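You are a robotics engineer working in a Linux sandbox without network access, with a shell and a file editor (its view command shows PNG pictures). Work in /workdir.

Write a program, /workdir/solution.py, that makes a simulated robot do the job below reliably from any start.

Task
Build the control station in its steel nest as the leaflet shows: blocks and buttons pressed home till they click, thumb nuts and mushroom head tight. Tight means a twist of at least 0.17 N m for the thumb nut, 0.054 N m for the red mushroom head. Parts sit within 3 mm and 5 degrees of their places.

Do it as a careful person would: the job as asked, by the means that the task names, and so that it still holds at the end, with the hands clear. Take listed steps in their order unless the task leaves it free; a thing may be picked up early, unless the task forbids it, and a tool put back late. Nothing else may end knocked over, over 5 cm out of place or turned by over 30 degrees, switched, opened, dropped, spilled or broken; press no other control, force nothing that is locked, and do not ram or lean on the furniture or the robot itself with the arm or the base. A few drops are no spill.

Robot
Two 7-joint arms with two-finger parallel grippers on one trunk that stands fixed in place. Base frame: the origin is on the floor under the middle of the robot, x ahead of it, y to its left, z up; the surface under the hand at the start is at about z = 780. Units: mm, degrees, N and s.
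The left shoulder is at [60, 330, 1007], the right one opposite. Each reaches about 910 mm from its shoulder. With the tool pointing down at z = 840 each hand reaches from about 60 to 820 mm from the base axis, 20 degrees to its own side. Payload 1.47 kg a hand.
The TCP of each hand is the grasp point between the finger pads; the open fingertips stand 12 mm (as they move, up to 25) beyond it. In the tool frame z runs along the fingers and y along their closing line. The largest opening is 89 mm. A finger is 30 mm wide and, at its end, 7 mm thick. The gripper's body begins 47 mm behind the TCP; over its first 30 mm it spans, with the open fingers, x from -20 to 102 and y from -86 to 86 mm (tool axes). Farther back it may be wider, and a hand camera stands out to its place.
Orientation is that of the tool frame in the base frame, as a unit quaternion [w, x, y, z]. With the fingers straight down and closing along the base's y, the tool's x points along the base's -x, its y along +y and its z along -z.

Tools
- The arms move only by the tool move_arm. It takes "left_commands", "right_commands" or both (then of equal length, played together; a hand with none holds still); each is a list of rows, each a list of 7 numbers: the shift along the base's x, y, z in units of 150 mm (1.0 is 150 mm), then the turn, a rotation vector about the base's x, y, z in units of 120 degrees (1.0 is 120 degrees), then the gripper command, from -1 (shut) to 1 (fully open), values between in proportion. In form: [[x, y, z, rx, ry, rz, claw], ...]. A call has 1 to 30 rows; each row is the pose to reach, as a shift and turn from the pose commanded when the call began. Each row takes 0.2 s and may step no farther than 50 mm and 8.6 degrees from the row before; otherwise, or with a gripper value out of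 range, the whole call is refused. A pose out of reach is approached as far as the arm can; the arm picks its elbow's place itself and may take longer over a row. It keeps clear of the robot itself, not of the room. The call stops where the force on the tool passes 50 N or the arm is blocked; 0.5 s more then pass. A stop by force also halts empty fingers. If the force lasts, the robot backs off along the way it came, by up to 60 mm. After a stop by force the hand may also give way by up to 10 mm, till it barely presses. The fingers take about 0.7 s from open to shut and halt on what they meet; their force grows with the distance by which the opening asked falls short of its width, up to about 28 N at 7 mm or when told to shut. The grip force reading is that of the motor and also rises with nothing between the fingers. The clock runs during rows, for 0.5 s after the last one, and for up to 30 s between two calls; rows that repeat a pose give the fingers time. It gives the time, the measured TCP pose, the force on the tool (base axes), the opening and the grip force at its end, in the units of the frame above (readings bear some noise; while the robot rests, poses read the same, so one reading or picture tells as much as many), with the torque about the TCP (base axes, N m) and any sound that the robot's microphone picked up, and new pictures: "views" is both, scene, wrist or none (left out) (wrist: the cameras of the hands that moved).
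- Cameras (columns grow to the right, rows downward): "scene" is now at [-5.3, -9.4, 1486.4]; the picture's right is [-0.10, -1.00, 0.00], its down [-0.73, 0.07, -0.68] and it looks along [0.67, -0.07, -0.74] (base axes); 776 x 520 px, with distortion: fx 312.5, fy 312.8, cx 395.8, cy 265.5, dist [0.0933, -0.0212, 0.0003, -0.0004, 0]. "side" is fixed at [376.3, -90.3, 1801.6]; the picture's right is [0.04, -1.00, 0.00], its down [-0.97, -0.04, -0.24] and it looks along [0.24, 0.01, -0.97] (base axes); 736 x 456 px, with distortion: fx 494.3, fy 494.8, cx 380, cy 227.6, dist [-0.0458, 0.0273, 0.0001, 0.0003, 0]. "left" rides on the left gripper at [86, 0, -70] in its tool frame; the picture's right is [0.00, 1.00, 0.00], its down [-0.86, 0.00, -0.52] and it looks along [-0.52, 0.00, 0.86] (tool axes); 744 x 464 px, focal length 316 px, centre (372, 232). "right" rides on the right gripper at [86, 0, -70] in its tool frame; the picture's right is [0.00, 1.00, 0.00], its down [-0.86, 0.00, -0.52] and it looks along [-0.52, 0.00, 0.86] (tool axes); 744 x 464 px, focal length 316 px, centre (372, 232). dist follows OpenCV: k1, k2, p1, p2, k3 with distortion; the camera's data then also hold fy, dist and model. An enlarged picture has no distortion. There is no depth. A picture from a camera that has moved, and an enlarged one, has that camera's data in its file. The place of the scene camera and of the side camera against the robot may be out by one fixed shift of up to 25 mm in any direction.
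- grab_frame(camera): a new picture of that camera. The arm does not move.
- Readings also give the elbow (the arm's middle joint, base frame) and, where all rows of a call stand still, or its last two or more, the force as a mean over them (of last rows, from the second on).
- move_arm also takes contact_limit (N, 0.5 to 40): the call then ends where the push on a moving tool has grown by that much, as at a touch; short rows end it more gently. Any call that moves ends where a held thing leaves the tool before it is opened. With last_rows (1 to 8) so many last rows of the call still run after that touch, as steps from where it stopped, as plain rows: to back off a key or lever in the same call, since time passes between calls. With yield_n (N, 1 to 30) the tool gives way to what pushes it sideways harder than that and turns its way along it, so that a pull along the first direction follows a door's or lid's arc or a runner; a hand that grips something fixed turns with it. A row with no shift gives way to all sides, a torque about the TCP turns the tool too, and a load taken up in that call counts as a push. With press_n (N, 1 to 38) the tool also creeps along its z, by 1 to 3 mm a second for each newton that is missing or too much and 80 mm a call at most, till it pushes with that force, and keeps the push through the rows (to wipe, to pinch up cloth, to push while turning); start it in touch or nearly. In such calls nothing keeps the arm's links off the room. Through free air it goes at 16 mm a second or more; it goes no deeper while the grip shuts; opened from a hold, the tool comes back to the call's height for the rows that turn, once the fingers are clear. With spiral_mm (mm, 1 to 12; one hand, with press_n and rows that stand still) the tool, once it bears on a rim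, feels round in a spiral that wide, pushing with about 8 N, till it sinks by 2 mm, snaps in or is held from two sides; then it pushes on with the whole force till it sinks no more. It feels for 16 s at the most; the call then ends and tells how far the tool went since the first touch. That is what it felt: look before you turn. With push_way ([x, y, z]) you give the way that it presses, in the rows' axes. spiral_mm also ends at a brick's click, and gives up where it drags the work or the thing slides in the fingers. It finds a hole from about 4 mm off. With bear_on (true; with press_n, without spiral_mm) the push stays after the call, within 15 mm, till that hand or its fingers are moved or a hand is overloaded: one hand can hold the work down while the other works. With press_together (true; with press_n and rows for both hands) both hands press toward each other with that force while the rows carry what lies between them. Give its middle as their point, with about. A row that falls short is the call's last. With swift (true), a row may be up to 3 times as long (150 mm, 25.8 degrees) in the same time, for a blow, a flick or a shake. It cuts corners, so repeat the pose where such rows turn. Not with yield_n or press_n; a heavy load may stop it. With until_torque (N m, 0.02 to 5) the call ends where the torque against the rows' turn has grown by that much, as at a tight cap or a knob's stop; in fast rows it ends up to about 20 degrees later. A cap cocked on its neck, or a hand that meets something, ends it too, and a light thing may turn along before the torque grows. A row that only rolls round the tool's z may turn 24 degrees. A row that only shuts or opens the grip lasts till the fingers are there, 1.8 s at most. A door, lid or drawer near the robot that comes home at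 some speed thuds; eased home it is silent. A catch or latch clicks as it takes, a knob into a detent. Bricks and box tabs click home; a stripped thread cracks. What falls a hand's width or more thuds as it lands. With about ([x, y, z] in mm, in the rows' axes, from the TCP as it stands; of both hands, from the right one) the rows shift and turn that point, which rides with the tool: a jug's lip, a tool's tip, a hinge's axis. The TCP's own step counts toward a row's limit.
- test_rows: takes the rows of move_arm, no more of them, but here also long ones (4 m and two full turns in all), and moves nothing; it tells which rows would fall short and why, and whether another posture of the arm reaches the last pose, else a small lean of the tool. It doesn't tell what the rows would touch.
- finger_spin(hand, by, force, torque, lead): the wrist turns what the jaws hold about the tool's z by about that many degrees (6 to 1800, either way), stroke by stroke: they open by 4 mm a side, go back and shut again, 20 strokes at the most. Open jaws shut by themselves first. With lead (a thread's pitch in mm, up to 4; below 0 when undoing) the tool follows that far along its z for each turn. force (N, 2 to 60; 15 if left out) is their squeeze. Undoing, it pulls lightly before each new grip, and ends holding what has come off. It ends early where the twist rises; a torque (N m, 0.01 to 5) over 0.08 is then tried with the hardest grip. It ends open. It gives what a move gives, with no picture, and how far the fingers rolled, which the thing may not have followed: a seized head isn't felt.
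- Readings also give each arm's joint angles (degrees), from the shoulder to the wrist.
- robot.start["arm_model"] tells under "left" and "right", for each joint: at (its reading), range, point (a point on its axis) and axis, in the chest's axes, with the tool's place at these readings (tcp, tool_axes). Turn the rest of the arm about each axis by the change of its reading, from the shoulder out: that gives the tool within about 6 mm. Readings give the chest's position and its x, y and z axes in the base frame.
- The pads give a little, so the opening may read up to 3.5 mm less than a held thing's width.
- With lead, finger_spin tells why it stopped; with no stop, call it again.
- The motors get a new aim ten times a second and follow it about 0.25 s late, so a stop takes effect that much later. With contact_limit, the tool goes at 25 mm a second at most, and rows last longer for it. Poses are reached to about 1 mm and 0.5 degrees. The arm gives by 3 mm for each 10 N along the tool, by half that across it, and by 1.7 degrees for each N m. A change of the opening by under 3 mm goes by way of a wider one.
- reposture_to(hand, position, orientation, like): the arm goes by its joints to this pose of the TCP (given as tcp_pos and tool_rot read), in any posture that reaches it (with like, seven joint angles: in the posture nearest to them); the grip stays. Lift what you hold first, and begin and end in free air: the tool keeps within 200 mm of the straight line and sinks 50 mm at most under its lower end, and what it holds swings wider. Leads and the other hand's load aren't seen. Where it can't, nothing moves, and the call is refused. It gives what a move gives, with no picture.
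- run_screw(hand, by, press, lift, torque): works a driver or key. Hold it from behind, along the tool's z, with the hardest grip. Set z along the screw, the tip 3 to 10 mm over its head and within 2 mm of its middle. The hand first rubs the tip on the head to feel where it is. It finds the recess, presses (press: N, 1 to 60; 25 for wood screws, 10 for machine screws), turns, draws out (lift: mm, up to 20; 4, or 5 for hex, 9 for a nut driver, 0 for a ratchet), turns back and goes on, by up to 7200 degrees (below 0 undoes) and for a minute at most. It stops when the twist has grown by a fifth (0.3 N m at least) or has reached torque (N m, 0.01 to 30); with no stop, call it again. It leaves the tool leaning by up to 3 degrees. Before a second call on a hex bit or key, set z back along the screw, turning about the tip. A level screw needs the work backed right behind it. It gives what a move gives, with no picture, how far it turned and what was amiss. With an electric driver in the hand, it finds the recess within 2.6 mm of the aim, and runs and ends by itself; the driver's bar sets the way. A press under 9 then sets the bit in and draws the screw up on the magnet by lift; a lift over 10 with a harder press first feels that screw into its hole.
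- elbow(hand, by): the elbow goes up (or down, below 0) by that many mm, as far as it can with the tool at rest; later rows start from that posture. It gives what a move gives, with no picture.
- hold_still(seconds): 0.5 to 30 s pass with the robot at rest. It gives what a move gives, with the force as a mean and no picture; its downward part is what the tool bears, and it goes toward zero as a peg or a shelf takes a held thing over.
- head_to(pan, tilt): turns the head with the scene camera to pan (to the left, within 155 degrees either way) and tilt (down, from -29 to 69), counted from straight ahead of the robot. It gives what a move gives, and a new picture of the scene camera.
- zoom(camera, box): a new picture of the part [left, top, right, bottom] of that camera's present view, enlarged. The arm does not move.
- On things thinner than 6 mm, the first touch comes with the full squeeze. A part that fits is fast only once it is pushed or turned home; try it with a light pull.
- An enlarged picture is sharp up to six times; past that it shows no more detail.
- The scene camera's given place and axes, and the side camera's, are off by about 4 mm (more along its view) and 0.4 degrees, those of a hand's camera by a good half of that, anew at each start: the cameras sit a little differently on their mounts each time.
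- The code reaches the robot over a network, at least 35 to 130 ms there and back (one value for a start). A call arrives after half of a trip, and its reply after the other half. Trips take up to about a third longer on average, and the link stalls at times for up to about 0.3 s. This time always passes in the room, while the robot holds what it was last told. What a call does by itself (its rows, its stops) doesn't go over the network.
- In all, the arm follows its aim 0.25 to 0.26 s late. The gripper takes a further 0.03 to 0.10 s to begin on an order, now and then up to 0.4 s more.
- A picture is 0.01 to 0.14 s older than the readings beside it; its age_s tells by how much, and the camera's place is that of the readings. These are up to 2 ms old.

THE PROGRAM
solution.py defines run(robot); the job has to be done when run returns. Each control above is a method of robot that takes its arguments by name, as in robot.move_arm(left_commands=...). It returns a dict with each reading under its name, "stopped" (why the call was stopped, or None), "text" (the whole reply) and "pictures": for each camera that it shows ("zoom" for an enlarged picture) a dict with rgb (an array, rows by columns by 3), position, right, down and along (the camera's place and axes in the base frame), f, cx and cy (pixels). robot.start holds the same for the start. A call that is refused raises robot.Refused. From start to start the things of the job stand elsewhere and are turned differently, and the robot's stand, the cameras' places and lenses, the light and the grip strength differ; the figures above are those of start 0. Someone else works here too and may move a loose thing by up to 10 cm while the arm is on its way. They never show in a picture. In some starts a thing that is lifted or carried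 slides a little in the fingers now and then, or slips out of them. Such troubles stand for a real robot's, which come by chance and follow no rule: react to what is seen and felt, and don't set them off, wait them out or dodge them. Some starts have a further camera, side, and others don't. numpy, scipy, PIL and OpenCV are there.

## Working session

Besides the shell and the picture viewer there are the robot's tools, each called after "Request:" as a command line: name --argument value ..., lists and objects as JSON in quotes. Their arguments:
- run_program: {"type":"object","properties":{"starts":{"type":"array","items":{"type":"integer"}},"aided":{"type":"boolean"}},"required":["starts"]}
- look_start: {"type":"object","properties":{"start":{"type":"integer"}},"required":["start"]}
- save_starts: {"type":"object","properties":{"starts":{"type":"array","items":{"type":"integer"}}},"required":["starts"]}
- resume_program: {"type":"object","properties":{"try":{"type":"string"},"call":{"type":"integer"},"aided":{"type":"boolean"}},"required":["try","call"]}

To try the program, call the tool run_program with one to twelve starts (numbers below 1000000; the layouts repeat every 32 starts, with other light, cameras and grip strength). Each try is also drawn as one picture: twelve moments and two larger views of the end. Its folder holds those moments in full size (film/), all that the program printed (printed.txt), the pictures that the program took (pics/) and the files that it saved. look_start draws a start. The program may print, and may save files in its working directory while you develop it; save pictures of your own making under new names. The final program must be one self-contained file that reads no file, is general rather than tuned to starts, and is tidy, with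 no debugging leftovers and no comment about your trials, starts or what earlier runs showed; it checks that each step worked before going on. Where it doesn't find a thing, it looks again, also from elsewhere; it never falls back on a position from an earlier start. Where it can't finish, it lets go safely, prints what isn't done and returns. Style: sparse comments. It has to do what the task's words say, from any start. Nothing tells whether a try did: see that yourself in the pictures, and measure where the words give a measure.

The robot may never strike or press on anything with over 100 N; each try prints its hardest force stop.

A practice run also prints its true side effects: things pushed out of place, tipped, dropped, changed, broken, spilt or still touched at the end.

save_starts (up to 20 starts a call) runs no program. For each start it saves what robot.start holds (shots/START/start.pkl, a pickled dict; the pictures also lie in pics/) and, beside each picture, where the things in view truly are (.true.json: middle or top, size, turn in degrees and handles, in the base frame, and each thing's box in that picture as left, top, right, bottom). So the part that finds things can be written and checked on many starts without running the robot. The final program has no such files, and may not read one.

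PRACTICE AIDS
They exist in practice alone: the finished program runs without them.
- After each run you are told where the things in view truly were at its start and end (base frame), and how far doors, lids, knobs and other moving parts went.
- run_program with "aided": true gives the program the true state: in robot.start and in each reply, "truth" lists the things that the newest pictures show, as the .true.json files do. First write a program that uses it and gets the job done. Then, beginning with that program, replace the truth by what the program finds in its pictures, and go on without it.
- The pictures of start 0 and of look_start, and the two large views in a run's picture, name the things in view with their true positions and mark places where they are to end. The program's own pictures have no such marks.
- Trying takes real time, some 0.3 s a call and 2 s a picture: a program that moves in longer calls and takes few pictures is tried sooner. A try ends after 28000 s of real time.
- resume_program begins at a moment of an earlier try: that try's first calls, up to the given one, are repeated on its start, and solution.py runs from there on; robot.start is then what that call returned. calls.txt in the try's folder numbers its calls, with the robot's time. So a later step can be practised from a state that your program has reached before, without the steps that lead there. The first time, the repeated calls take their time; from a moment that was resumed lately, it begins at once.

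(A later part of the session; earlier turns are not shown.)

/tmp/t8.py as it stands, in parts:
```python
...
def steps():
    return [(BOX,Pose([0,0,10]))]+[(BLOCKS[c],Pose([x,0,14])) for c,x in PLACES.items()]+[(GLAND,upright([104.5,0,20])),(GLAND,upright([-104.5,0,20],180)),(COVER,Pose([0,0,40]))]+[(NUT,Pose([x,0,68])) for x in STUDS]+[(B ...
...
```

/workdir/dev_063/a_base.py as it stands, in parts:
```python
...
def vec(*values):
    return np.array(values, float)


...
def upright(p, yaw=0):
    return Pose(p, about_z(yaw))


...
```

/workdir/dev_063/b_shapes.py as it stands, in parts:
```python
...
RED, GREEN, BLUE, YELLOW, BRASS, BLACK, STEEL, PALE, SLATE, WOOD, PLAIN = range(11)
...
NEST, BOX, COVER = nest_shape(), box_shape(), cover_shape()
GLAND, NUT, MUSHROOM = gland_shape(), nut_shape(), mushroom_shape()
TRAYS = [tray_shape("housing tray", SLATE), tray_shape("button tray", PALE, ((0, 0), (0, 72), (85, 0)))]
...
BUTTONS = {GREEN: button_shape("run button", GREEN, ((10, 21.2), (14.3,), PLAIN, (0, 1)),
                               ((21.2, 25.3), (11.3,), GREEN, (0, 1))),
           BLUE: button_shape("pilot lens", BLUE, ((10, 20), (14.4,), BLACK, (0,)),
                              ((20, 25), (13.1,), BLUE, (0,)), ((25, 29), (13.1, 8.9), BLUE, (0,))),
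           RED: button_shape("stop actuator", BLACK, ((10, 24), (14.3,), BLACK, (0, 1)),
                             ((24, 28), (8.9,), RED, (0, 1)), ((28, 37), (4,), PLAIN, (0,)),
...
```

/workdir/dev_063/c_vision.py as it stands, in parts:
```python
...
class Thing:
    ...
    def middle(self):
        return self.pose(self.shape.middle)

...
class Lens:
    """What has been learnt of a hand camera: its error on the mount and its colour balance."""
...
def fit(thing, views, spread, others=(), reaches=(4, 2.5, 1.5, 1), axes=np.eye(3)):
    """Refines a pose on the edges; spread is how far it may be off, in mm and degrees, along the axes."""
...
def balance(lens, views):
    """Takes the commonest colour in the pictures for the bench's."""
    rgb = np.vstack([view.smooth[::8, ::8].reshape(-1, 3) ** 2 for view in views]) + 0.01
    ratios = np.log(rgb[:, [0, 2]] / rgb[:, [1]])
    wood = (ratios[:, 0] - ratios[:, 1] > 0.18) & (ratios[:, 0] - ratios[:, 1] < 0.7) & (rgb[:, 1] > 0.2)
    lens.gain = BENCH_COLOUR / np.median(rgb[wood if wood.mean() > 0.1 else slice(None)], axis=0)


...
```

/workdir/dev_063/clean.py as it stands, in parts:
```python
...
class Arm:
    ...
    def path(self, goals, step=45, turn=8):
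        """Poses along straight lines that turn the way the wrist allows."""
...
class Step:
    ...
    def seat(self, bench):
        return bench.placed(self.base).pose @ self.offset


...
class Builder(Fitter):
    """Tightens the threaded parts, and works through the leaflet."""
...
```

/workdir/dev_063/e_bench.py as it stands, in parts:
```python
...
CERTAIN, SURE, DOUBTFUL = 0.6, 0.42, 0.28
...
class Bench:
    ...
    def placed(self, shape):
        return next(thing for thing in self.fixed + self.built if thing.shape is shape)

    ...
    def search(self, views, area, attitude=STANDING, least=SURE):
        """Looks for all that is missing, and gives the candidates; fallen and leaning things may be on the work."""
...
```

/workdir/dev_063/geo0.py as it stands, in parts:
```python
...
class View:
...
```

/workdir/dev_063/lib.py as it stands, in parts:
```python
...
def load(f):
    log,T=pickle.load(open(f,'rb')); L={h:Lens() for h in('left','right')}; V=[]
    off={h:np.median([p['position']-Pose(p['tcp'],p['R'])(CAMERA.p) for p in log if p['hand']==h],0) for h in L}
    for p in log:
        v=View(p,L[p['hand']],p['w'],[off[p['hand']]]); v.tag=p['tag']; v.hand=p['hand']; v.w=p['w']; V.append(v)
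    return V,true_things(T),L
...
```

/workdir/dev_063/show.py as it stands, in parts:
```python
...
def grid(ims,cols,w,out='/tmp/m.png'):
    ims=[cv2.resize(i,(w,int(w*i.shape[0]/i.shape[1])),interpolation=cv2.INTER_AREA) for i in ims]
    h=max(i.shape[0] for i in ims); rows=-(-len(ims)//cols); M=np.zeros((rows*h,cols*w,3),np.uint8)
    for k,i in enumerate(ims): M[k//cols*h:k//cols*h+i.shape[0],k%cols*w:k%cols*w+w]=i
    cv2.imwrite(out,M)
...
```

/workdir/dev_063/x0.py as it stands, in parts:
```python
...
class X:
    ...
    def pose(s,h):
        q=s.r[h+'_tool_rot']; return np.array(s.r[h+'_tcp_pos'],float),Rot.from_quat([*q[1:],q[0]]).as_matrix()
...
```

View /workdir/runs/064_start27/film.png

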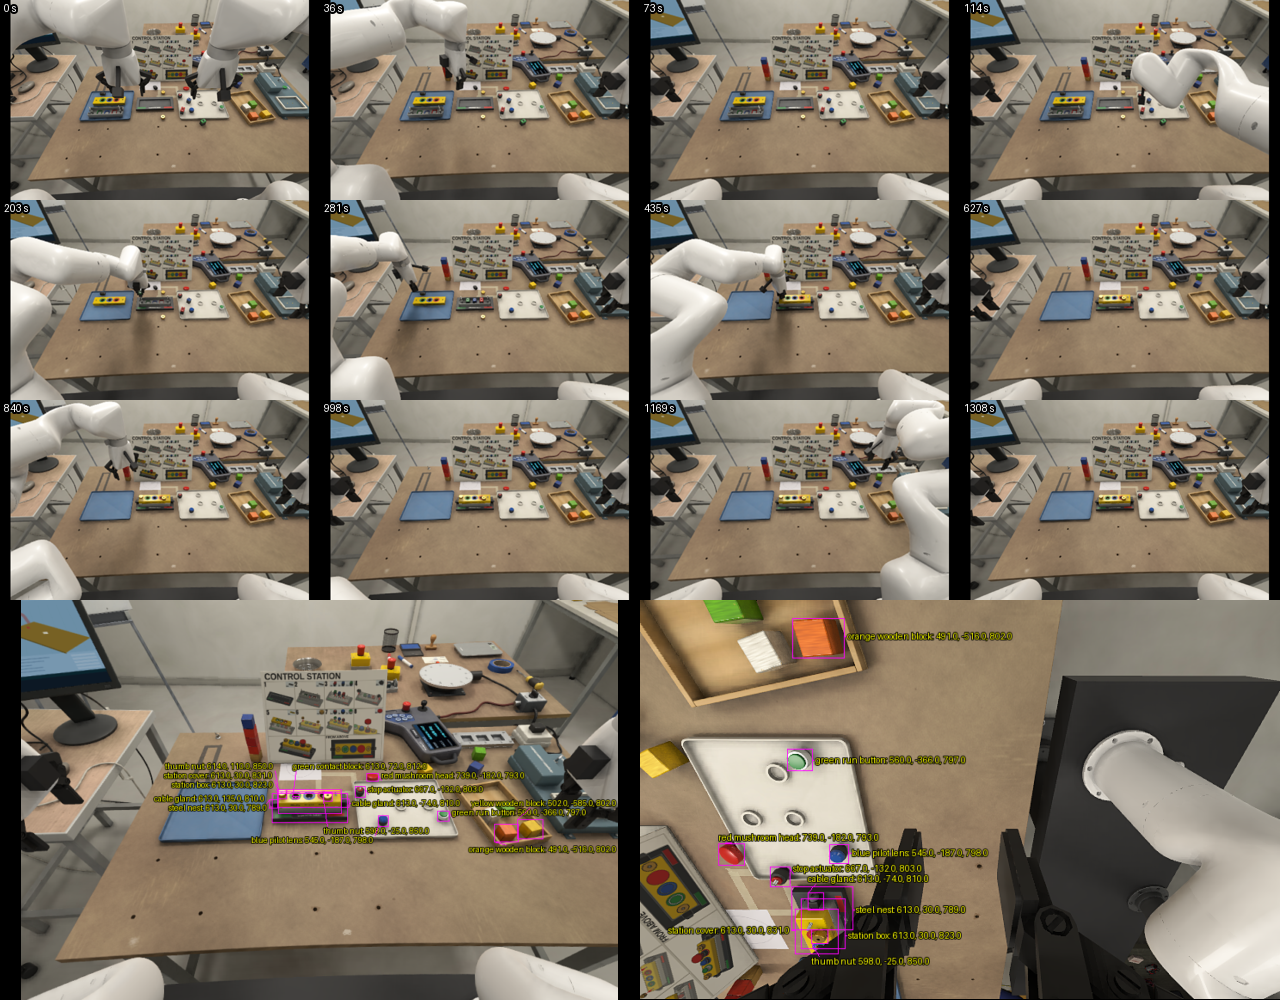

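```bash
cd /workdir; ls runs/064_start27/pics | wc -l; ls runs/064_start27/pics | tail -n 330 | grep png | tr '\n' ' '; cat dev/make.sh; cat dev/z_debug.py; cat dev/show.py; cat /tmp/drop.py; cat /tmp/se.py
```

```text
412
105_zoom.png 113_zoom.png 118_zoom.png 122_zoom.png 125_zoom.png 134_zoom.png 137_zoom.png 141_zoom.png 145_zoom.png 148_zoom.png 157_zoom.png 162_zoom.png 166_zoom.png 169_zoom.png 173_zoom.png 179_zoom.png 181_zoom.png 186_zoom.png 189_zoom.png 192_zoom.png 199_zoom.png 204_zoom.png 208_zoom.png 213_zoom.png 216_zoom.png 234_zoom.png 239_zoom.png 243_zoom.png 246_zoom.png 249_zoom.png 259_zoom.png 265_zoom.png 269_zoom.png 272_zoom.png 275_zoom.png 283_zoom.png 285_zoom.png 289_zoom.png 292_zoom.png 295_zoom.png 306_zoom.png 366_zoom.png 370_zoom.png 375_zoom.png 380_zoom.png 382_zoom.png 385_zoom.png 387_zoom.png 391_zoom.png 393_zoom.png 396_zoom.png 398_zoom.png 403_zoom.png 407_zoom.png 409_zoom.png 412_zoom.png 414_zoom.png 420_zoom.png 423_zoom.png 425_zoom.png 428_zoom.png 430_zoom.png 434_zoom.png 436_zoom.png 439_zoom.png 441_zoom.png 444_zoom.png 446_zoom.png 449_zoom.png 452_zoom.png 457_zoom.png 460_zoom.png 462_zoom.png 465_zoom.png 467_zoom.png 471_zoom.png 473_zoom.png 476_zoom.png 478_zoom.png 481_zoom.png 483_zoom.png 486_zoom.png 489_zoom.png 492_zoom.png 494_zoom.png 497_zoom.png 499_zoom.png 503_zoom.png 505_zoom.png 508_zoom.png 510_zoom.png 512_zoom.png 514_zoom.png 516_zoom.png 519_zoom.png 521_zoom.png 525_zoom.png 527_zoom.png 529_zoom.png 531_zoom.png 533_zoom.png 535_zoom.png 538_zoom.png 540_zoom.png 542_zoom.png 544_zoom.png 546_zoom.png 548_zoom.png 551_zoom.png 553_zoom.png 555_zoom.png 557_zoom.png 559_zoom.png 561_zoom.png 567_zoom.png 569_zoom.png 571_zoom.png 573_zoom.png 575_zoom.png 577_zoom.png 580_zoom.png 582_zoom.png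 584_zoom.png 586_zoom.png 588_zoom.png 590_zoom.png 592_zoom.png 594_zoom.png 596_zoom.png 598_zoom.png 600_zoom.png 602_zoom.png 608_zoom.png 610_zoom.png 613_zoom.png 615_zoom.png 621_zoom.png 623_zoom.png 627_zoom.png 629_zoom.png 632_zoom.png 634_zoom.png 637_zoom.png 639_zoom.png 642_zoom.png 645_zoom.png 648_zoom.png 650_zoom.png 652_zoom.png 654_zoom.png 656_zoom.png 659_zoom.png 661_zoom.png 663_zoom.png 665_zoom.png 670_zoom.png 672_zoom.png 675_zoom.png 677_zoom.png 679_zoom.png 681_zoom.png 683_zoom.png 686_zoom.png 688_zoom.png 691_zoom.png cd /workdir; cat dev/[a-g]_*.py > dev/clean.py; if [ "$1" = clean ]; then cp dev/clean.py solution.py; else cat dev/clean.py dev/z_debug.py $1 > solution.py; fi; python3 -c "import solution" && wc -l solution.py
python3 /workdir/dev/clash.py


# ======== debug hooks (development only)
import pickle, time, traceback, functools
np.set_printoptions(suppress=True, linewidth=200, precision=2)
NAMES={'steel nest':NEST,'station box':BOX,'station cover':COVER,'cable gland':GLAND,'thumb nut':NUT,'red mushroom head':MUSHROOM,'green contact block':BLOCKS[GREEN],'blue lamp block':BLOCKS[BLUE],'red contact block':BLOCKS[RED],'green run button':BUTTONS[GREEN],'blue pilot lens':BUTTONS[BLUE],'stop actuator':BUTTONS[RED],'housing tray':TRAYS[0],'button tray':TRAYS[1]}
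class D: clock=0; n=0; truth=[]; log=[]; calls=0; out=None; t0=time.time(); views=[]; states=[]
def say(*a):
    if D.out is None: D.out=open('log.txt','w')
    print('[%4.0f c%d]'%(D.clock,D.calls),*a,file=D.out,flush=True)
class Spy:
    def __init__(s,r): s.r=r; s.start=r.start; s.Refused=r.Refused
    def __getattr__(s,name):
        def f(**k):
            D.calls+=1
            r=getattr(s.r,name)(**k); D.clock=r.get('clock',D.clock)
            if name=='zoom': D.truth=r.get('truth') or []
            else:
                x=[l for l in r['text'].split('\n') if not l.startswith(('left','right','chest','head','clock'))]
                if x: say('   >',name,[l[:150] for l in x])
            return r
        return f
def truth_of(shape,pose,T):
    c=pose(shape.middle); tt=[t for t in T if NAMES.get(t['name']) is shape]
    if not tt: return 'no truth'
    t=min(tt,key=lambda t:np.linalg.norm(c-t['centre']))
    return 'err xy %s foot %.1f yaw %.1f tilt %.1f/%s'%((c-t['centre'])[:2].round(1),pose(shape.cloud)[:,2].min()-t['foot_top_z'][0],wrap(pose.yaw-t['yaw'],360/shape.symmetry) if shape.symmetry else 0,pose.tilt,t.get('tilt'))
def hook(cls,name):
    def deco(g):
        f=getattr(cls,name)
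        setattr(cls,name,lambda *a,**k:g(f,*a,**k)); return g
    return deco
@hook(Arm,'view')
def _(f,arm,box):
    v=f(arm,box); D.n+=1; v.n=D.n; v.truth=D.truth; v.marks=[]
    D.log.append(dict(n=D.n,jpg=cv2.imencode('.jpg',v.rgb[...,::-1],[1,93])[1].tobytes(),given=(v.given.p,v.given.R),f=v.focal,centre=v.centre,hand=arm.name,w=arm.width,truth=D.truth,marks=v.marks,clock=D.clock,tcp=arm.pose.p))
    return v
def mark(view,tag,thing):
    view.marks.append((tag,thing.shape.name,thing.pose.p,thing.pose.R))
    say(' ',tag,'#%d'%view.n,thing.shape.name,'sc %.2f'%thing.score,thing.pose.p.round(1),truth_of(thing.shape,thing.pose,view.truth))
@hook(Arm,'read')
def _(f,arm,reply,aim=None):
    f(arm,reply,aim); arm.joints=np.round(reply[arm.name+'_joint angles']).astype(int)
@hook(Builder,'get_ready')
def _(f,b):
    f(b); T=[t for e in D.log for t in e['truth']]
    say('height %.2f'%b.bench.height,'missing',[s.name for s in b.bench.missing()],'clutter',len(b.bench.clutter),'leads',len(b.leads),'real %.0f'%(time.time()-D.t0))
    for t in b.bench.things: say('  thing',t.shape.name,'%.2f'%t.score,t.level,t.pose.p.round(),round(t.pose.yaw),truth_of(t.shape,t.pose,T))
    D.bench=([(t.shape.name,t.pose.p,t.pose.R) for t in b.bench.things],b.bench.clutter,b.bench.bare,b.bench.height)
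@hook(Builder,'plan')
def _(f,b,shape,seat):
    D.states.append((D.calls,shape.name,[[(t.shape.name,t.pose.p,t.pose.R) for t in g] for g in (b.bench.fixed,b.bench.loose,b.bench.built)]))
    part,t,direct=r=f(b,shape,seat); g=t.grip
    say('PLAN',part.shape.name,part.pose.p.round(),'direct' if direct else 'relay to %s'%t.goal.p.round(),t.arm.name,'cost %.1f'%t.cost,'w',g.width,'op',g.opening,(g.pose@Pose([0,0,tip_reach(g.width)])).p.round(1),'lean %.0f'%(180-g.pose.tilt),'real %.0f'%(time.time()-D.t0)); return r
@hook(Builder,'prepare_stroke')
def _(f,b,step,*a):
    arm,g,s,e=r=f(b,step,*a); say('STROKE',arm.name,round(tool_yaw(s)),round(e),(g.pose@Pose([0,0,tip_reach(g.width)])).p.round(1),'op',g.opening,'lean %.0f'%(180-g.pose.tilt)); return r
@hook(Builder,'press_collar')
def _(f,b,step):
    say('RECLICK'); f(b,step); say('RECLICKED')
@hook(Builder,'spin_head')
def _(f,b,step):
    say('SPIN'); f(b,step); say('SPUN',step.progress,b.popped)
@hook(Builder,'nip_head')
def _(f,b,step):
    say('NIP',step.progress); f(b,step); say('NIPPED',step.progress,b.popped)
@hook(Arm,'look')
def _(f,arm,*a,**k):
    D.view=f(arm,*a,**k); return D.view
@hook(Builder,'confirm')
def _(f,b,arm,part):
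    try: f(b,arm,part)
    finally: mark(D.view,'confirm' if part.level else 'confirm(free)',part)
@hook(Builder,'sight_load')
def _(f,b,arm,view):
    p=arm.held.pose; r=f(b,arm,view)
    t=Thing(arm.held.shape,view.tool@arm.held.pose); t.score=arm.held.edge_score; mark(view,'load' if r else 'load UNCLEAR',t)
    if not p.near(arm.held.pose,1,2): say('      SHIFT',arm.held.pose.p-p.p,rotvec_of(arm.held.pose.R@p.R.T),'w',arm.width)
    return r
@hook(Builder,'sight_seat')
def _(f,b,step,views):
    seat=f(b,step,views); base=Thing(step.base,seat@step.offset.inverse()); base.score=judge(base,views,b.bench.around(b.bench.placed(step.base)))[1]; mark(views[-1],'base',base); D.seat=seat
    say('      moved',seat.p-step.seat(b.bench).p); return seat
@hook(Builder,'seated')
def _(f,b,step,part,views,height):
    r=f(b,step,part,views,height); mark(views[0],'verify' if r else 'verify FAILED',r or part); say('      off seat',(r or part).pose.p-step.seat(b.bench).p)
    T={t['name']:t for t in views[0].truth}; h,a=T.get('red mushroom head'),T.get('stop actuator')
    if step.shape is MUSHROOM and h and a: say('   REL %.0f ator y%.0f z%.0f head z%.0f'%(wrap(h['yaw']-a['yaw']),a['yaw'],a['foot_top_z'][0],h['foot_top_z'][0]))
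    return r
@hook(Arm,'press')
def _(f,arm,force,*a,**k):
    o=lambda:((arm.pose@arm.held.pose).p-D.seat.p).round(1) if arm.held else arm.pose.p
    o0=o(); f(arm,force,*a,**k); say('  slide' if 'slide' in k else '  press',force,o0,'->',o(),'F',arm.force,'w',arm.width)
@hook(Arm,'settle')
def _(f,arm,goal,*a,**k):
    c=D.calls; f(arm,goal,*a,**k); say('  settle',D.calls-c,(arm.pose.p-goal.p).round(1),rotvec_of(arm.pose.R@goal.R.T).round(1))
@hook(Arm,'feel')
def _(f,arm,goal,*a,**k):
    r=f(arm,goal,*a,**k); say('  feel',r,(arm.pose.p-goal.p).round(1),'F',arm.force); return r
@hook(Arm,'turn')
def _(f,arm,deg,*a,**k):
    j=arm.twist; f(arm,deg,*a,**k)
    if (arm.claw<arm.width-0.5 or 'press_n' in k) and deg>0: say('  roll %.0f did %.1f'%(deg,j-arm.twist),arm.pose.p,'T',arm.torque,'F',arm.force,'w',arm.width,k.get('press_n',''),'STOP' if arm.stopped else '')
@hook(Arm,'move')
def _(f,arm,*goals,**k):
    f(arm,*goals,**k)
    if not arm.pose.near(goals[-1],2.5,1.5) and k.get('step')!=20: say('  MOVE OFF',arm.name,arm.pose.p-goals[-1].p,goals[-1].p,arm.joints)
    if len(goals)>1: say('  went',arm.name,arm.pose.p.round(),round(tool_yaw(arm.pose)),arm.joints,'aside %.0f'%arm.elbow_aside,np.round(arm.posture(arm.pose)))
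@hook(Arm,'lift_elbow')
def _(f,arm):
    f(arm); say('  ELBOW',arm.name,arm.joints,'aside %.0f'%arm.elbow_aside)
@hook(Arm,'take_posture')
def _(f,arm,pose):
    f(arm,pose); say('  POSTURE',arm.name,arm.joints,'aside %.0f'%arm.elbow_aside)
_init=Trouble.__init__
def _ti(s,*a): _init(s,*a); say('TROUBLE',*a)
Trouble.__init__=_ti
@hook(Bench,'search')
def _(f,b,views,area,*a,**k):
    t0=time.time(); D.T=[t for v in views for t in v.truth]; m=b.missing(); r=f(b,views,area,*a,**k)
    if 0<len(m)<8: say('search',a,k,'%.0fs'%(time.time()-t0),'views',[v.n for v in views][::3],np.round(area[0])+170,'missing',[s.name for s in b.missing()])
    return r
@hook(Bench,'admit')
def _(f,b,found,least):
    before=list(b.things); f(b,found,least)
    for t in b.things:
        if t not in before and len(before)>8: say('   found',t.shape.name,'%.2f'%t.score,t.pose.p.round(),truth_of(t.shape,t.pose,D.T))
_binit=Builder.__init__
def _bi(s,r): _binit(s,r); D.b=s
Builder.__init__=_bi
_run=run
def run(robot):
    try: _run(Spy(robot))
    except Exception: say(traceback.format_exc()); print(traceback.format_exc()[-150:])
    import resource; say('END real %.0f'%(time.time()-D.t0),'cpu %.0f'%time.process_time(),'rss',resource.getrusage(0).ru_maxrss//1024)
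    pickle.dump((D.log,{a.name:(a.lens.mount.p,a.lens.mount.R,a.lens.gain) for a in D.b.arms},getattr(D,'bench',None),D.states),open('views.pkl','wb'))
# usage: show.py RUN n1 n2 ... [-r] [-c cols] [-w width] : pictures with the marks drawn
import sys,pickle; sys.path.insert(0,'/workdir/dev')
from lib import *
SH={s.name:s for s in PARTS+FIXTURES}
def load_run(run):
    import glob
    d='/workdir/runs/'+run
    log,mounts,bench=pickle.load(open(d+'/views.pkl','rb'))[:3]
    lenses={}
    for k,(p,R,g) in mounts.items():
        l=Lens(); l.mount=Pose(p,R); l.gain=g; lenses[k]=l
    return log,lenses,bench
def view_of(e,lenses):
    rgb=cv2.imdecode(np.frombuffer(e['jpg'],np.uint8),1)[...,::-1].copy()
    p,R=e['given']
    pic=dict(right=R[:,0],down=R[:,1],along=R[:,2],position=p,rgb=rgb,f=e['f'],cx=e['centre'][0]+.5,cy=e['centre'][1]+.5)
    v=View(pic,lenses[e['hand']],e['w'],[np.zeros(3)]); v.n=e['n']; v.truth=e['truth']; v.marks=[(t,Thing(SH[n],Pose(p,R))) for t,n,p,R in e['marks']]
    return v
def drawn(v,things,raw=False):
    im=v.rgb[...,::-1].copy()
    if not raw:
        for i,t in enumerate(things):
            pts=v.outline(t,[o for o in things if o is not t])[0]
            if len(pts):
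                for u in v.project(t.pose(pts)): cv2.circle(im,(int(round(u[0])),int(round(u[1]))),1,[(255,0,255),(255,255,0),(0,255,0)][i%3],-1)
    cv2.putText(im,'#%d'%v.n,(5,25),0,0.9,(255,255,255),2)
    return im
def grid(ims,cols,w,out='/tmp/m.png'):
    ims=[cv2.resize(i,(w,int(w*i.shape[0]/i.shape[1])),interpolation=cv2.INTER_AREA) for i in ims]
    h=max(i.shape[0] for i in ims); rows=-(-len(ims)//cols); M=np.zeros((rows*h,cols*w,3),np.uint8)
    for k,i in enumerate(ims): M[k//cols*h:k//cols*h+i.shape[0],k%cols*w:k%cols*w+w]=i
    cv2.imwrite(out,M)
if __name__=='__main__':
    a=sys.argv[1:]; raw='-r' in a; a=[x for x in a if x!='-r']; cols,w=2,744
    if '-c' in a: i=a.index('-c'); cols=int(a[i+1]); del a[i:i+2]
    if '-w' in a: i=a.index('-w'); w=int(a[i+1]); del a[i:i+2]
    ims=[]
    for x in a:
        if '_' in x: log,lenses,bench=load_run(x); continue
        v=view_of(log[int(x)-1],lenses); ims.append(drawn(v,[t for _,t in v.marks],raw))
    grid(ims,cols,w)

class Enough(Exception): pass
D.drop=False
@hook(Arm,'send')
def _(f,arm,shifts,aim=None,claws=None,**o):
    if time.time()-D.t0>D.cap: raise Enough()
    if D.drop and arm.held and len(shifts)>6 and not o:
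        D.drop=False; k=int(D.rng.integers(0,len(shifts)-2)); say('DROP',arm.held.shape.name,k,len(shifts))
        n=min(len(shifts),k+2); w=arm.width; held=arm.held
        if D.rng.random()<0.45 and not held.shape.large:
            f(arm,shifts[:n]); say('TIP'); arm.held=None
            g=min((nudged(arm.aim,np.r_[0,0,15,a*arm.aim.R[:,1]],arm.aim([0,0,20])) for a in (-50,50)),key=arm.strain)
            if arm.strain(g)<np.inf and Room(D.b.bench).for_hand(g,w+8,w)>8: arm.move(g)
            arm.grip(w+8); arm.held=held
        else: f(arm,shifts[:n],None,np.array([arm.claw]*k+[w+8]*(n-k),float))
        r=arm.robot.zoom(camera='scene',box=[0,0,776,520])
        for t in r['truth']:
            if NAMES.get(t['name']) is arm.held.shape: np.linalg.norm(t['centre']-arm.pose.p)<250 and say('LIES',t['name'],np.round(t['centre']),t['foot_top_z'],'tilt',t.get('tilt'),'yaw',t['yaw'])
        arm.claw=0; return f(arm,[[0]*6]*2,arm.aim)
    return f(arm,shifts,aim,claws,**o)
def _build(b):
    b.get_ready(); b.find(NEST); D.rng=np.random.default_rng(int(b.bench.placed(NEST).pose.p[0]*10))
    for step in b.steps:
        D.drop=D.rng.random()<(0.15 if step.shape.large else 0.35 if step.shape is GLAND else 0.65)
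        if not any(t.shape is step.base for t in b.bench.fixed+b.bench.built): continue
        for n in range(7):
            if not step.part:
                try: b.advance(step)
                except Trouble as t:
                    if 'not found' in str(t): break
        step.done=bool(step.part); say('RESULT',step.shape.name,step.done,'real %.0f'%(time.time()-D.t0))
Builder.build=_build; D.cap=2700

_sc=Builder.stand_clear
def _s(b): D.cap+=300; _sc(b)
Builder.stand_clear=_s
import sys,re; sys.path.insert(0,'/tmp')
from pl import *
from show import load_run,view_of
cases=(('062_start76',229,['green contact block','blue lamp block']),('062_start78',429,['blue lamp block']),('062_start78',703,['red contact block']),('061_start46',589,['gland']),('061_start42',336,['red contact block']),('062_start75',400,['thumb nut']))
for run,c,names in cases[int(sys.argv[1])::2]:
    log,lenses,_=load_run(run)
    line=[l for l in open(f'/workdir/runs/{run}/log.txt') if ' c%d] search'%c in l][0]; n=int(re.search(r'views \[(\d+)',line)[1])
    views=[view_of(log[i-1],lenses) for i in range(n,n+4)]; T=[t for v in views for t in v.truth]
    b,_=builder(run,c-1); be=b.bench; p=np.mean([v.tool.p for v in views],0)+[25,0,0]
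    for name in names:
        ts=[t for t in be.loose if t.shape.name==name]
        if ts: be.loose.remove(ts[0])
    for s in be.missing():
        if s.name not in names: be.loose.append(Thing(s,Pose([900,700,780])))
    t0=time.time(); g=[]
    for a in range(3): g+=be.search(views,(p[:2]-170,p[:2]+170),a,CERTAIN)
    be.admit(g,SURE); print(run,c,'%.0fs'%(time.time()-t0),'missing',[s.name for s in be.missing()])
    for name in names:
        for t in sorted([t for t in g if t.shape.name==name],key=lambda t:-t.score-(t in be.loose))[:2]: print('    ',t in be.loose,be.has_room(t),t.shape.name,'%.2f'%t.score,t.middle.round(),truth_of(t.shape,t.pose,T),flush=True)
        if SH[name] not in be.missing(): print('     ',chain(b,SH[name]),flush=True)
```

```bash
cd /workdir; cat runs/064_start27/pics/393_zoom.json; python3 - <<'E'
import sys; sys.path.insert(0,'dev')
from show import *
ims=[]
for n in (375,380,382,385,387,391,393,396,398,403,420,457):
    im=cv2.imread(f'runs/064_start27/pics/{n}_zoom.png'); cv2.putText(im,str(n),(5,25),0,0.9,(255,255,255),2); ims.append(im)
grid(ims,3,600)
E
cat dev/lib.py; cat /tmp/pl.py
```

```text
{"position": [537.7, -19.4, 1108.4], "right": [0.5734, 0.8193, 0.0018], "down": [0.7015, -0.4922, 0.5155], "along": [0.4232, -0.2943, -0.8569], "f": 507.1, "cx": 372.0, "cy": 372.0, "age_s": 0.022}import pickle,glob,sys,time
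for _f in sorted(glob.glob('/workdir/dev/[a-g]_*.py')): exec(compile(open(_f).read(),_f,'exec'))
np.set_printoptions(suppress=True,linewidth=200,precision=2)
from mont import mont
NAMES={'steel nest':NEST,'station box':BOX,'station cover':COVER,'cable gland':GLAND,'thumb nut':NUT,'red mushroom head':MUSHROOM,'green contact block':BLOCKS[GREEN],'blue lamp block':BLOCKS[BLUE],'red contact block':BLOCKS[RED],'green run button':BUTTONS[GREEN],'blue pilot lens':BUTTONS[BLUE],'stop actuator':BUTTONS[RED],'housing tray':TRAYS[0],'button tray':TRAYS[1]}
def true_things(T):
    return [Thing(NAMES[t['name']],upright([*t['centre'][:2],t['foot_top_z'][0]],t['yaw'])) for t in T if t['name'] in NAMES]
def load(f):
    log,T=pickle.load(open(f,'rb')); L={h:Lens() for h in('left','right')}; V=[]
    off={h:np.median([p['position']-Pose(p['tcp'],p['R'])(CAMERA.p) for p in log if p['hand']==h],0) for h in L}
    for p in log:
        v=View(p,L[p['hand']],p['w'],[off[p['hand']]]); v.tag=p['tag']; v.hand=p['hand']; v.w=p['w']; V.append(v)
    return V,true_things(T),L
LOGS=sorted(glob.glob('/workdir/runs/01[01]*/log.pkl'))
def draw(v,things,k=1,img=None,others=(),col=(255,0,255)):
    img=cv2.resize(v.rgb[...,::-1],None,fx=k,fy=k,interpolation=cv2.INTER_CUBIC) if img is None else img
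    for t in things:
        P=v.outline(t,[o for o in others if o is not t])[0]
        for u in v.project(t.pose(P)): cv2.circle(img,tuple(((u+.5)*k*16-8).astype(int)),18,col,-1,cv2.LINE_AA,4)
    return img
def truth_of(shape,pose,T):
    c=pose(shape.middle); tt=[t for t in T if NAMES.get(t['name']) is shape]
    if not tt: return 'no truth'
    t=min(tt,key=lambda t:np.linalg.norm(c-t['centre']))
    return 'err xy %s foot %.1f yaw %.1f tilt %.1f/%s'%((c-t['centre'])[:2].round(1),pose(shape.cloud)[:,2].min()-t['foot_top_z'][0],wrap(pose.yaw-t['yaw'],360/shape.symmetry) if shape.symmetry else 0,pose.tilt,t.get('tilt'))
import sys; sys.path.insert(0,'/workdir/dev')
from lib import *
SH={s.name:s for s in PARTS+FIXTURES}
import signal
def _al(*a): raise Trouble('slow')
signal.signal(signal.SIGALRM,_al)
class R: 
    start=pickle.load(open(sorted(glob.glob('/workdir/shots/*/start.pkl'))[0],'rb'))
def builder(run,k):
    log,mounts,bench,states=pickle.load(open(f'/workdir/runs/{run}/views.pkl','rb'))
    st=[s for s in states if s[0]<=k][-1]
    b=Builder(R); be=b.bench; be.clutter,be.bare,be.height=bench[1:4]
    be.fixed,be.loose,be.built=[[Thing(SH[n],Pose(p,R)) for n,p,R in g] for g in st[2]]
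    return b,SH[st[1]]
def chain(b,shape):
    step=[s for s in b.steps if s.shape is shape][sum(t.shape is shape for t in b.bench.built)]; seat=step.seat(b.bench).raised(step.thread); out=[]
    for i in range(6):
        t0=time.time()
        signal.alarm(50)
        try: part,t,direct=b.plan(shape,seat); signal.alarm(0)
        except Trouble as e: signal.alarm(0); out.append('FAIL %.0fs'%(time.time()-t0)); break
        out.append('%s%s c%.0f %.0fs'%('' if part.shape is shape else 'nb ','DIRECT' if direct else '%s t%.0f'%(t.goal.p[:2].round(),t.goal.tilt),t.cost,time.time()-t0))
        if direct: break
        part.pose=t.goal
    return ' -> '.join(out)
if __name__=='__main__':
    for run,k in (('061_start43',243),('061_start44',164),('061_start44',299),('061_start43',609),('061_start46',480)):
        b,shape=builder(run,k); print(run,k,shape.name,chain(b,shape),flush=True)
```

View /tmp/m.png

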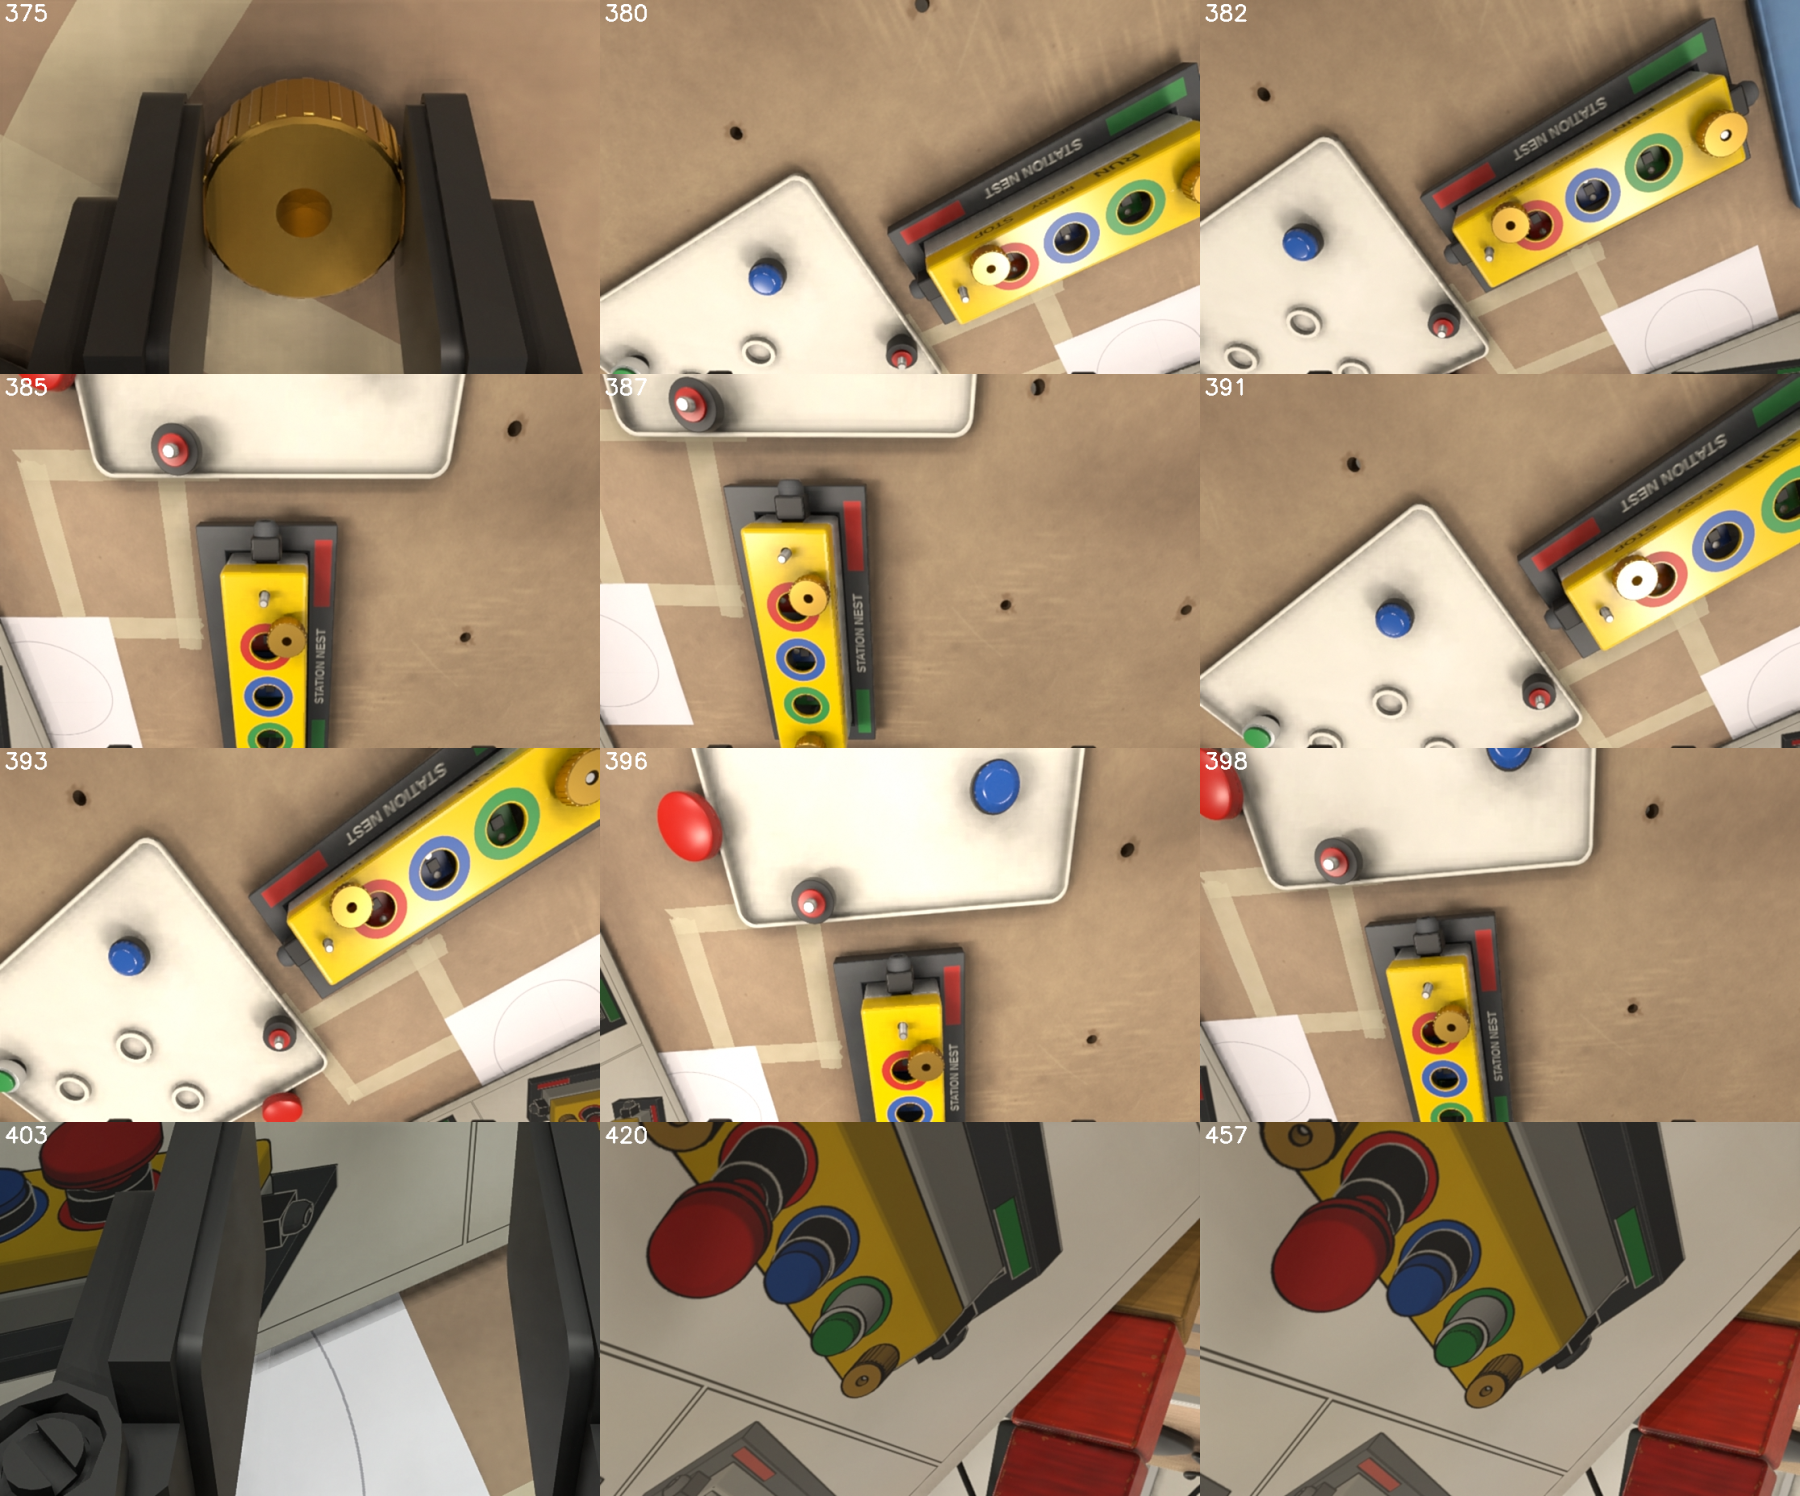

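```bash
cd /workdir; cat > /tmp/o27.py <<'E'
import sys,json; sys.path.insert(0,'/tmp')
from pl import *
d='/workdir/runs/064_start27/pics/'
lens=Lens()
def V(n,off):
    j=json.load(open(d+'%03d_zoom.json'%n)); rgb=cv2.imread(d+'%03d_zoom.png'%n)[...,::-1].copy()
    j['rgb']=rgb; j['position']=vec(*j['position']); j['cy']=j['cy']
    v=View(j,lens,89,[off]); v.n=n; return v
def state():
    b=Builder(R); be=b.bench
    be.fixed=[Thing(NEST,upright([613,30,780],-90)),Thing(TRAYS[1],upright([608,-255,780],-90)),Thing(TRAYS[0],upright([616,311,780],-90))]
    for s in b.steps[:8]: be.built.append(Thing(s.shape,s.seat(be)))
    be.loose=[Thing(BUTTONS[GREEN],upright([560,-366,784])),Thing(BUTTONS[BLUE],upright([545,-187,784])),Thing(BUTTONS[RED],upright([667,-132,784])),Thing(MUSHROOM,upright([739,-182,782]))]
    return b,be
b,be=state(); off=np.zeros(3); N=(380,382,385,387,391,393,396,398)
for k in range(3):
    views=[V(n,off) for n in N]; balance(lens,views)
    c=be.placed(COVER); f=fit(c,views,(6,6,6,.1,.1,1),[],(6,4,2,1)); off=off+f.pose.p-c.pose.p
if __name__=='__main__':
  print(off,f.score,f.edge_score)
  for ns,p in (((380,382,385,387),vec(610,-20,0)),((391,393,396,398),vec(712,-24,0))):
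    b,be=state(); views=[V(n,off) for n in ns]
    t=fit(Thing(NUT,upright([598,-25,842])),views,(4,4,3,6,6,10),be.things); print('true',t.score,t.edge_score,t.pose.p,t.pose.tilt)
    for a in range(3):
        t0=time.time(); g=be.search(views,(p[:2]-170,p[:2]+170),a,CERTAIN)
        print(a,'%.1fs'%(time.time()-t0),[('%.2f'%t.score,t.middle.round().tolist(),round(t.pose.tilt),t.level,t in be.loose) for t in g])
E
python3 /tmp/o27.py; grep -n "" dev/e_bench.py | sed -n 1,20p
```

```text
[-1.39 -0.3   4.84] 0.39456967011725125 0.49042882555085665
true 0.6284307788808745 0.6594846546570051 [597.09 -23.06 841.72] 4.051003191005625
0 1.2s [('0.06', [755.0, 3.0, 788.0], 0, True, False), ('0.04', [777.0, 3.0, 788.0], 0, True, False), ('0.04', [755.0, 104.0, 788.0], 0, True, False), ('0.03', [581.0, -122.0, 792.0], 0, True, False), ('0.03', [579.0, -122.0, 792.0], 0, True, False), ('0.03', [755.0, 60.0, 788.0], 0, True, False), ('0.03', [755.0, 63.0, 788.0], 0, True, False)]
1 9.3s [('0.40', [594.0, 108.0, 853.0], 92, False, False), ('0.64', [610.0, 108.0, 848.0], 5, False, False), ('0.38', [591.0, 1.0, 849.0], 177, False, False), ('0.27', [593.0, 50.0, 847.0], 177, False, False), ('0.28', [591.0, -0.0, 848.0], 3, False, False), ('0.25', [591.0, 40.0, 792.0], 90, True, False), ('0.21', [627.0, 6.0, 848.0], 175, False, False)]
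2 11.2s [('-0.04', [751.0, 4.0, 782.0], 49, False, False), ('-0.08', [754.0, 108.0, 789.0], 51, False, False), ('-0.03', [747.0, 3.0, 786.0], 64, False, False), ('0.07', [754.0, 3.0, 788.0], 0, True, False), ('0.07', [755.0, 3.0, 788.0], 0, True, False), ('-0.03', [747.0, 3.0, 787.0], 64, False, False), ('0.07', [754.0, 3.0, 788.0], 0, True, False)]
true 0.573873999613445 0.6202263423156774 [598.55 -24.18 841.67] 3.1416987419606768
0 1.0s [('0.06', [756.0, 1.0, 788.0], 0, True, False), ('0.15', [887.0, 47.0, 788.0], 0, True, False), ('0.02', [755.0, 38.0, 788.0], 0, True, False), ('0.04', [750.0, 87.0, 788.0], 0, True, False), ('0.03', [750.0, 113.0, 788.0], 0, True, False), ('0.02', [568.0, -122.0, 792.0], 0, True, False), ('0.02', [592.0, -122.0, 792.0], 0, True, False)]
1 4.6s [('0.40', [590.0, 47.0, 854.0], 174, False, False), ('0.61', [617.0, 104.0, 854.0], 88, False, False), ('0.28', [631.0, 93.0, 849.0], 179, False, False), ('0.38', [838.0, 37.0, 850.0], 178, False, False), ('0.78', [614.0, 107.0, 851.0], 3, False, False), ('0.37', [832.0, 34.0, 850.0], 2, False, False), ('0.42', [879.0, 43.0, 811.0], 179, False, False)]
2 4.3s [('0.13', [890.0, 57.0, 788.0], 0, True, False), ('0.49', [883.0, 41.0, 809.0], 71, False, False), ('0.07', [879.0, 53.0, 788.0], 0, True, False), ('0.52', [879.0, 58.0, 806.0], 46, False, False), ('0.47', [883.0, 42.0, 809.0], 71, False, False), ('0.51', [876.0, 56.0, 808.0], 46, False, False), ('0.41', [879.0, 45.0, 806.0], 24, False, False)]
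1:
2:
3:# ---------------------------------------------------------------- the bench
4:
5:FIXTURES = [NEST, *TRAYS]
6:PARTS = [BOX, COVER, MUSHROOM, *BLOCKS.values(), *BUTTONS.values(), NUT, NUT, GLAND, GLAND]
7:WORK_AREA = (280, -600), (880, 680)
8:CERTAIN, SURE, DOUBTFUL = 0.6, 0.42, 0.28
9:STANDING, FALLEN, LEANING = range(3)
10:LEANS = [rot(angle * axis) for angle, axis in product((25, 50, 70), np.eye(3)[:2])]
11:RIM_WIDTHS = (2.6, 0), (-2.6, 0), (0, 2.6), (0, -2.6)
12:
13:
14:class Bench:
15:    """Where the things of the job are, and what else is in the way."""
16:
17:    def __init__(self):
18:        self.height = 780.0
19:        self.fixed, self.loose, self.built, self.refuted = [], [], [], []
20:        self.clutter, self.bare = np.zeros((0, 3)), np.zeros((0, 3))
```

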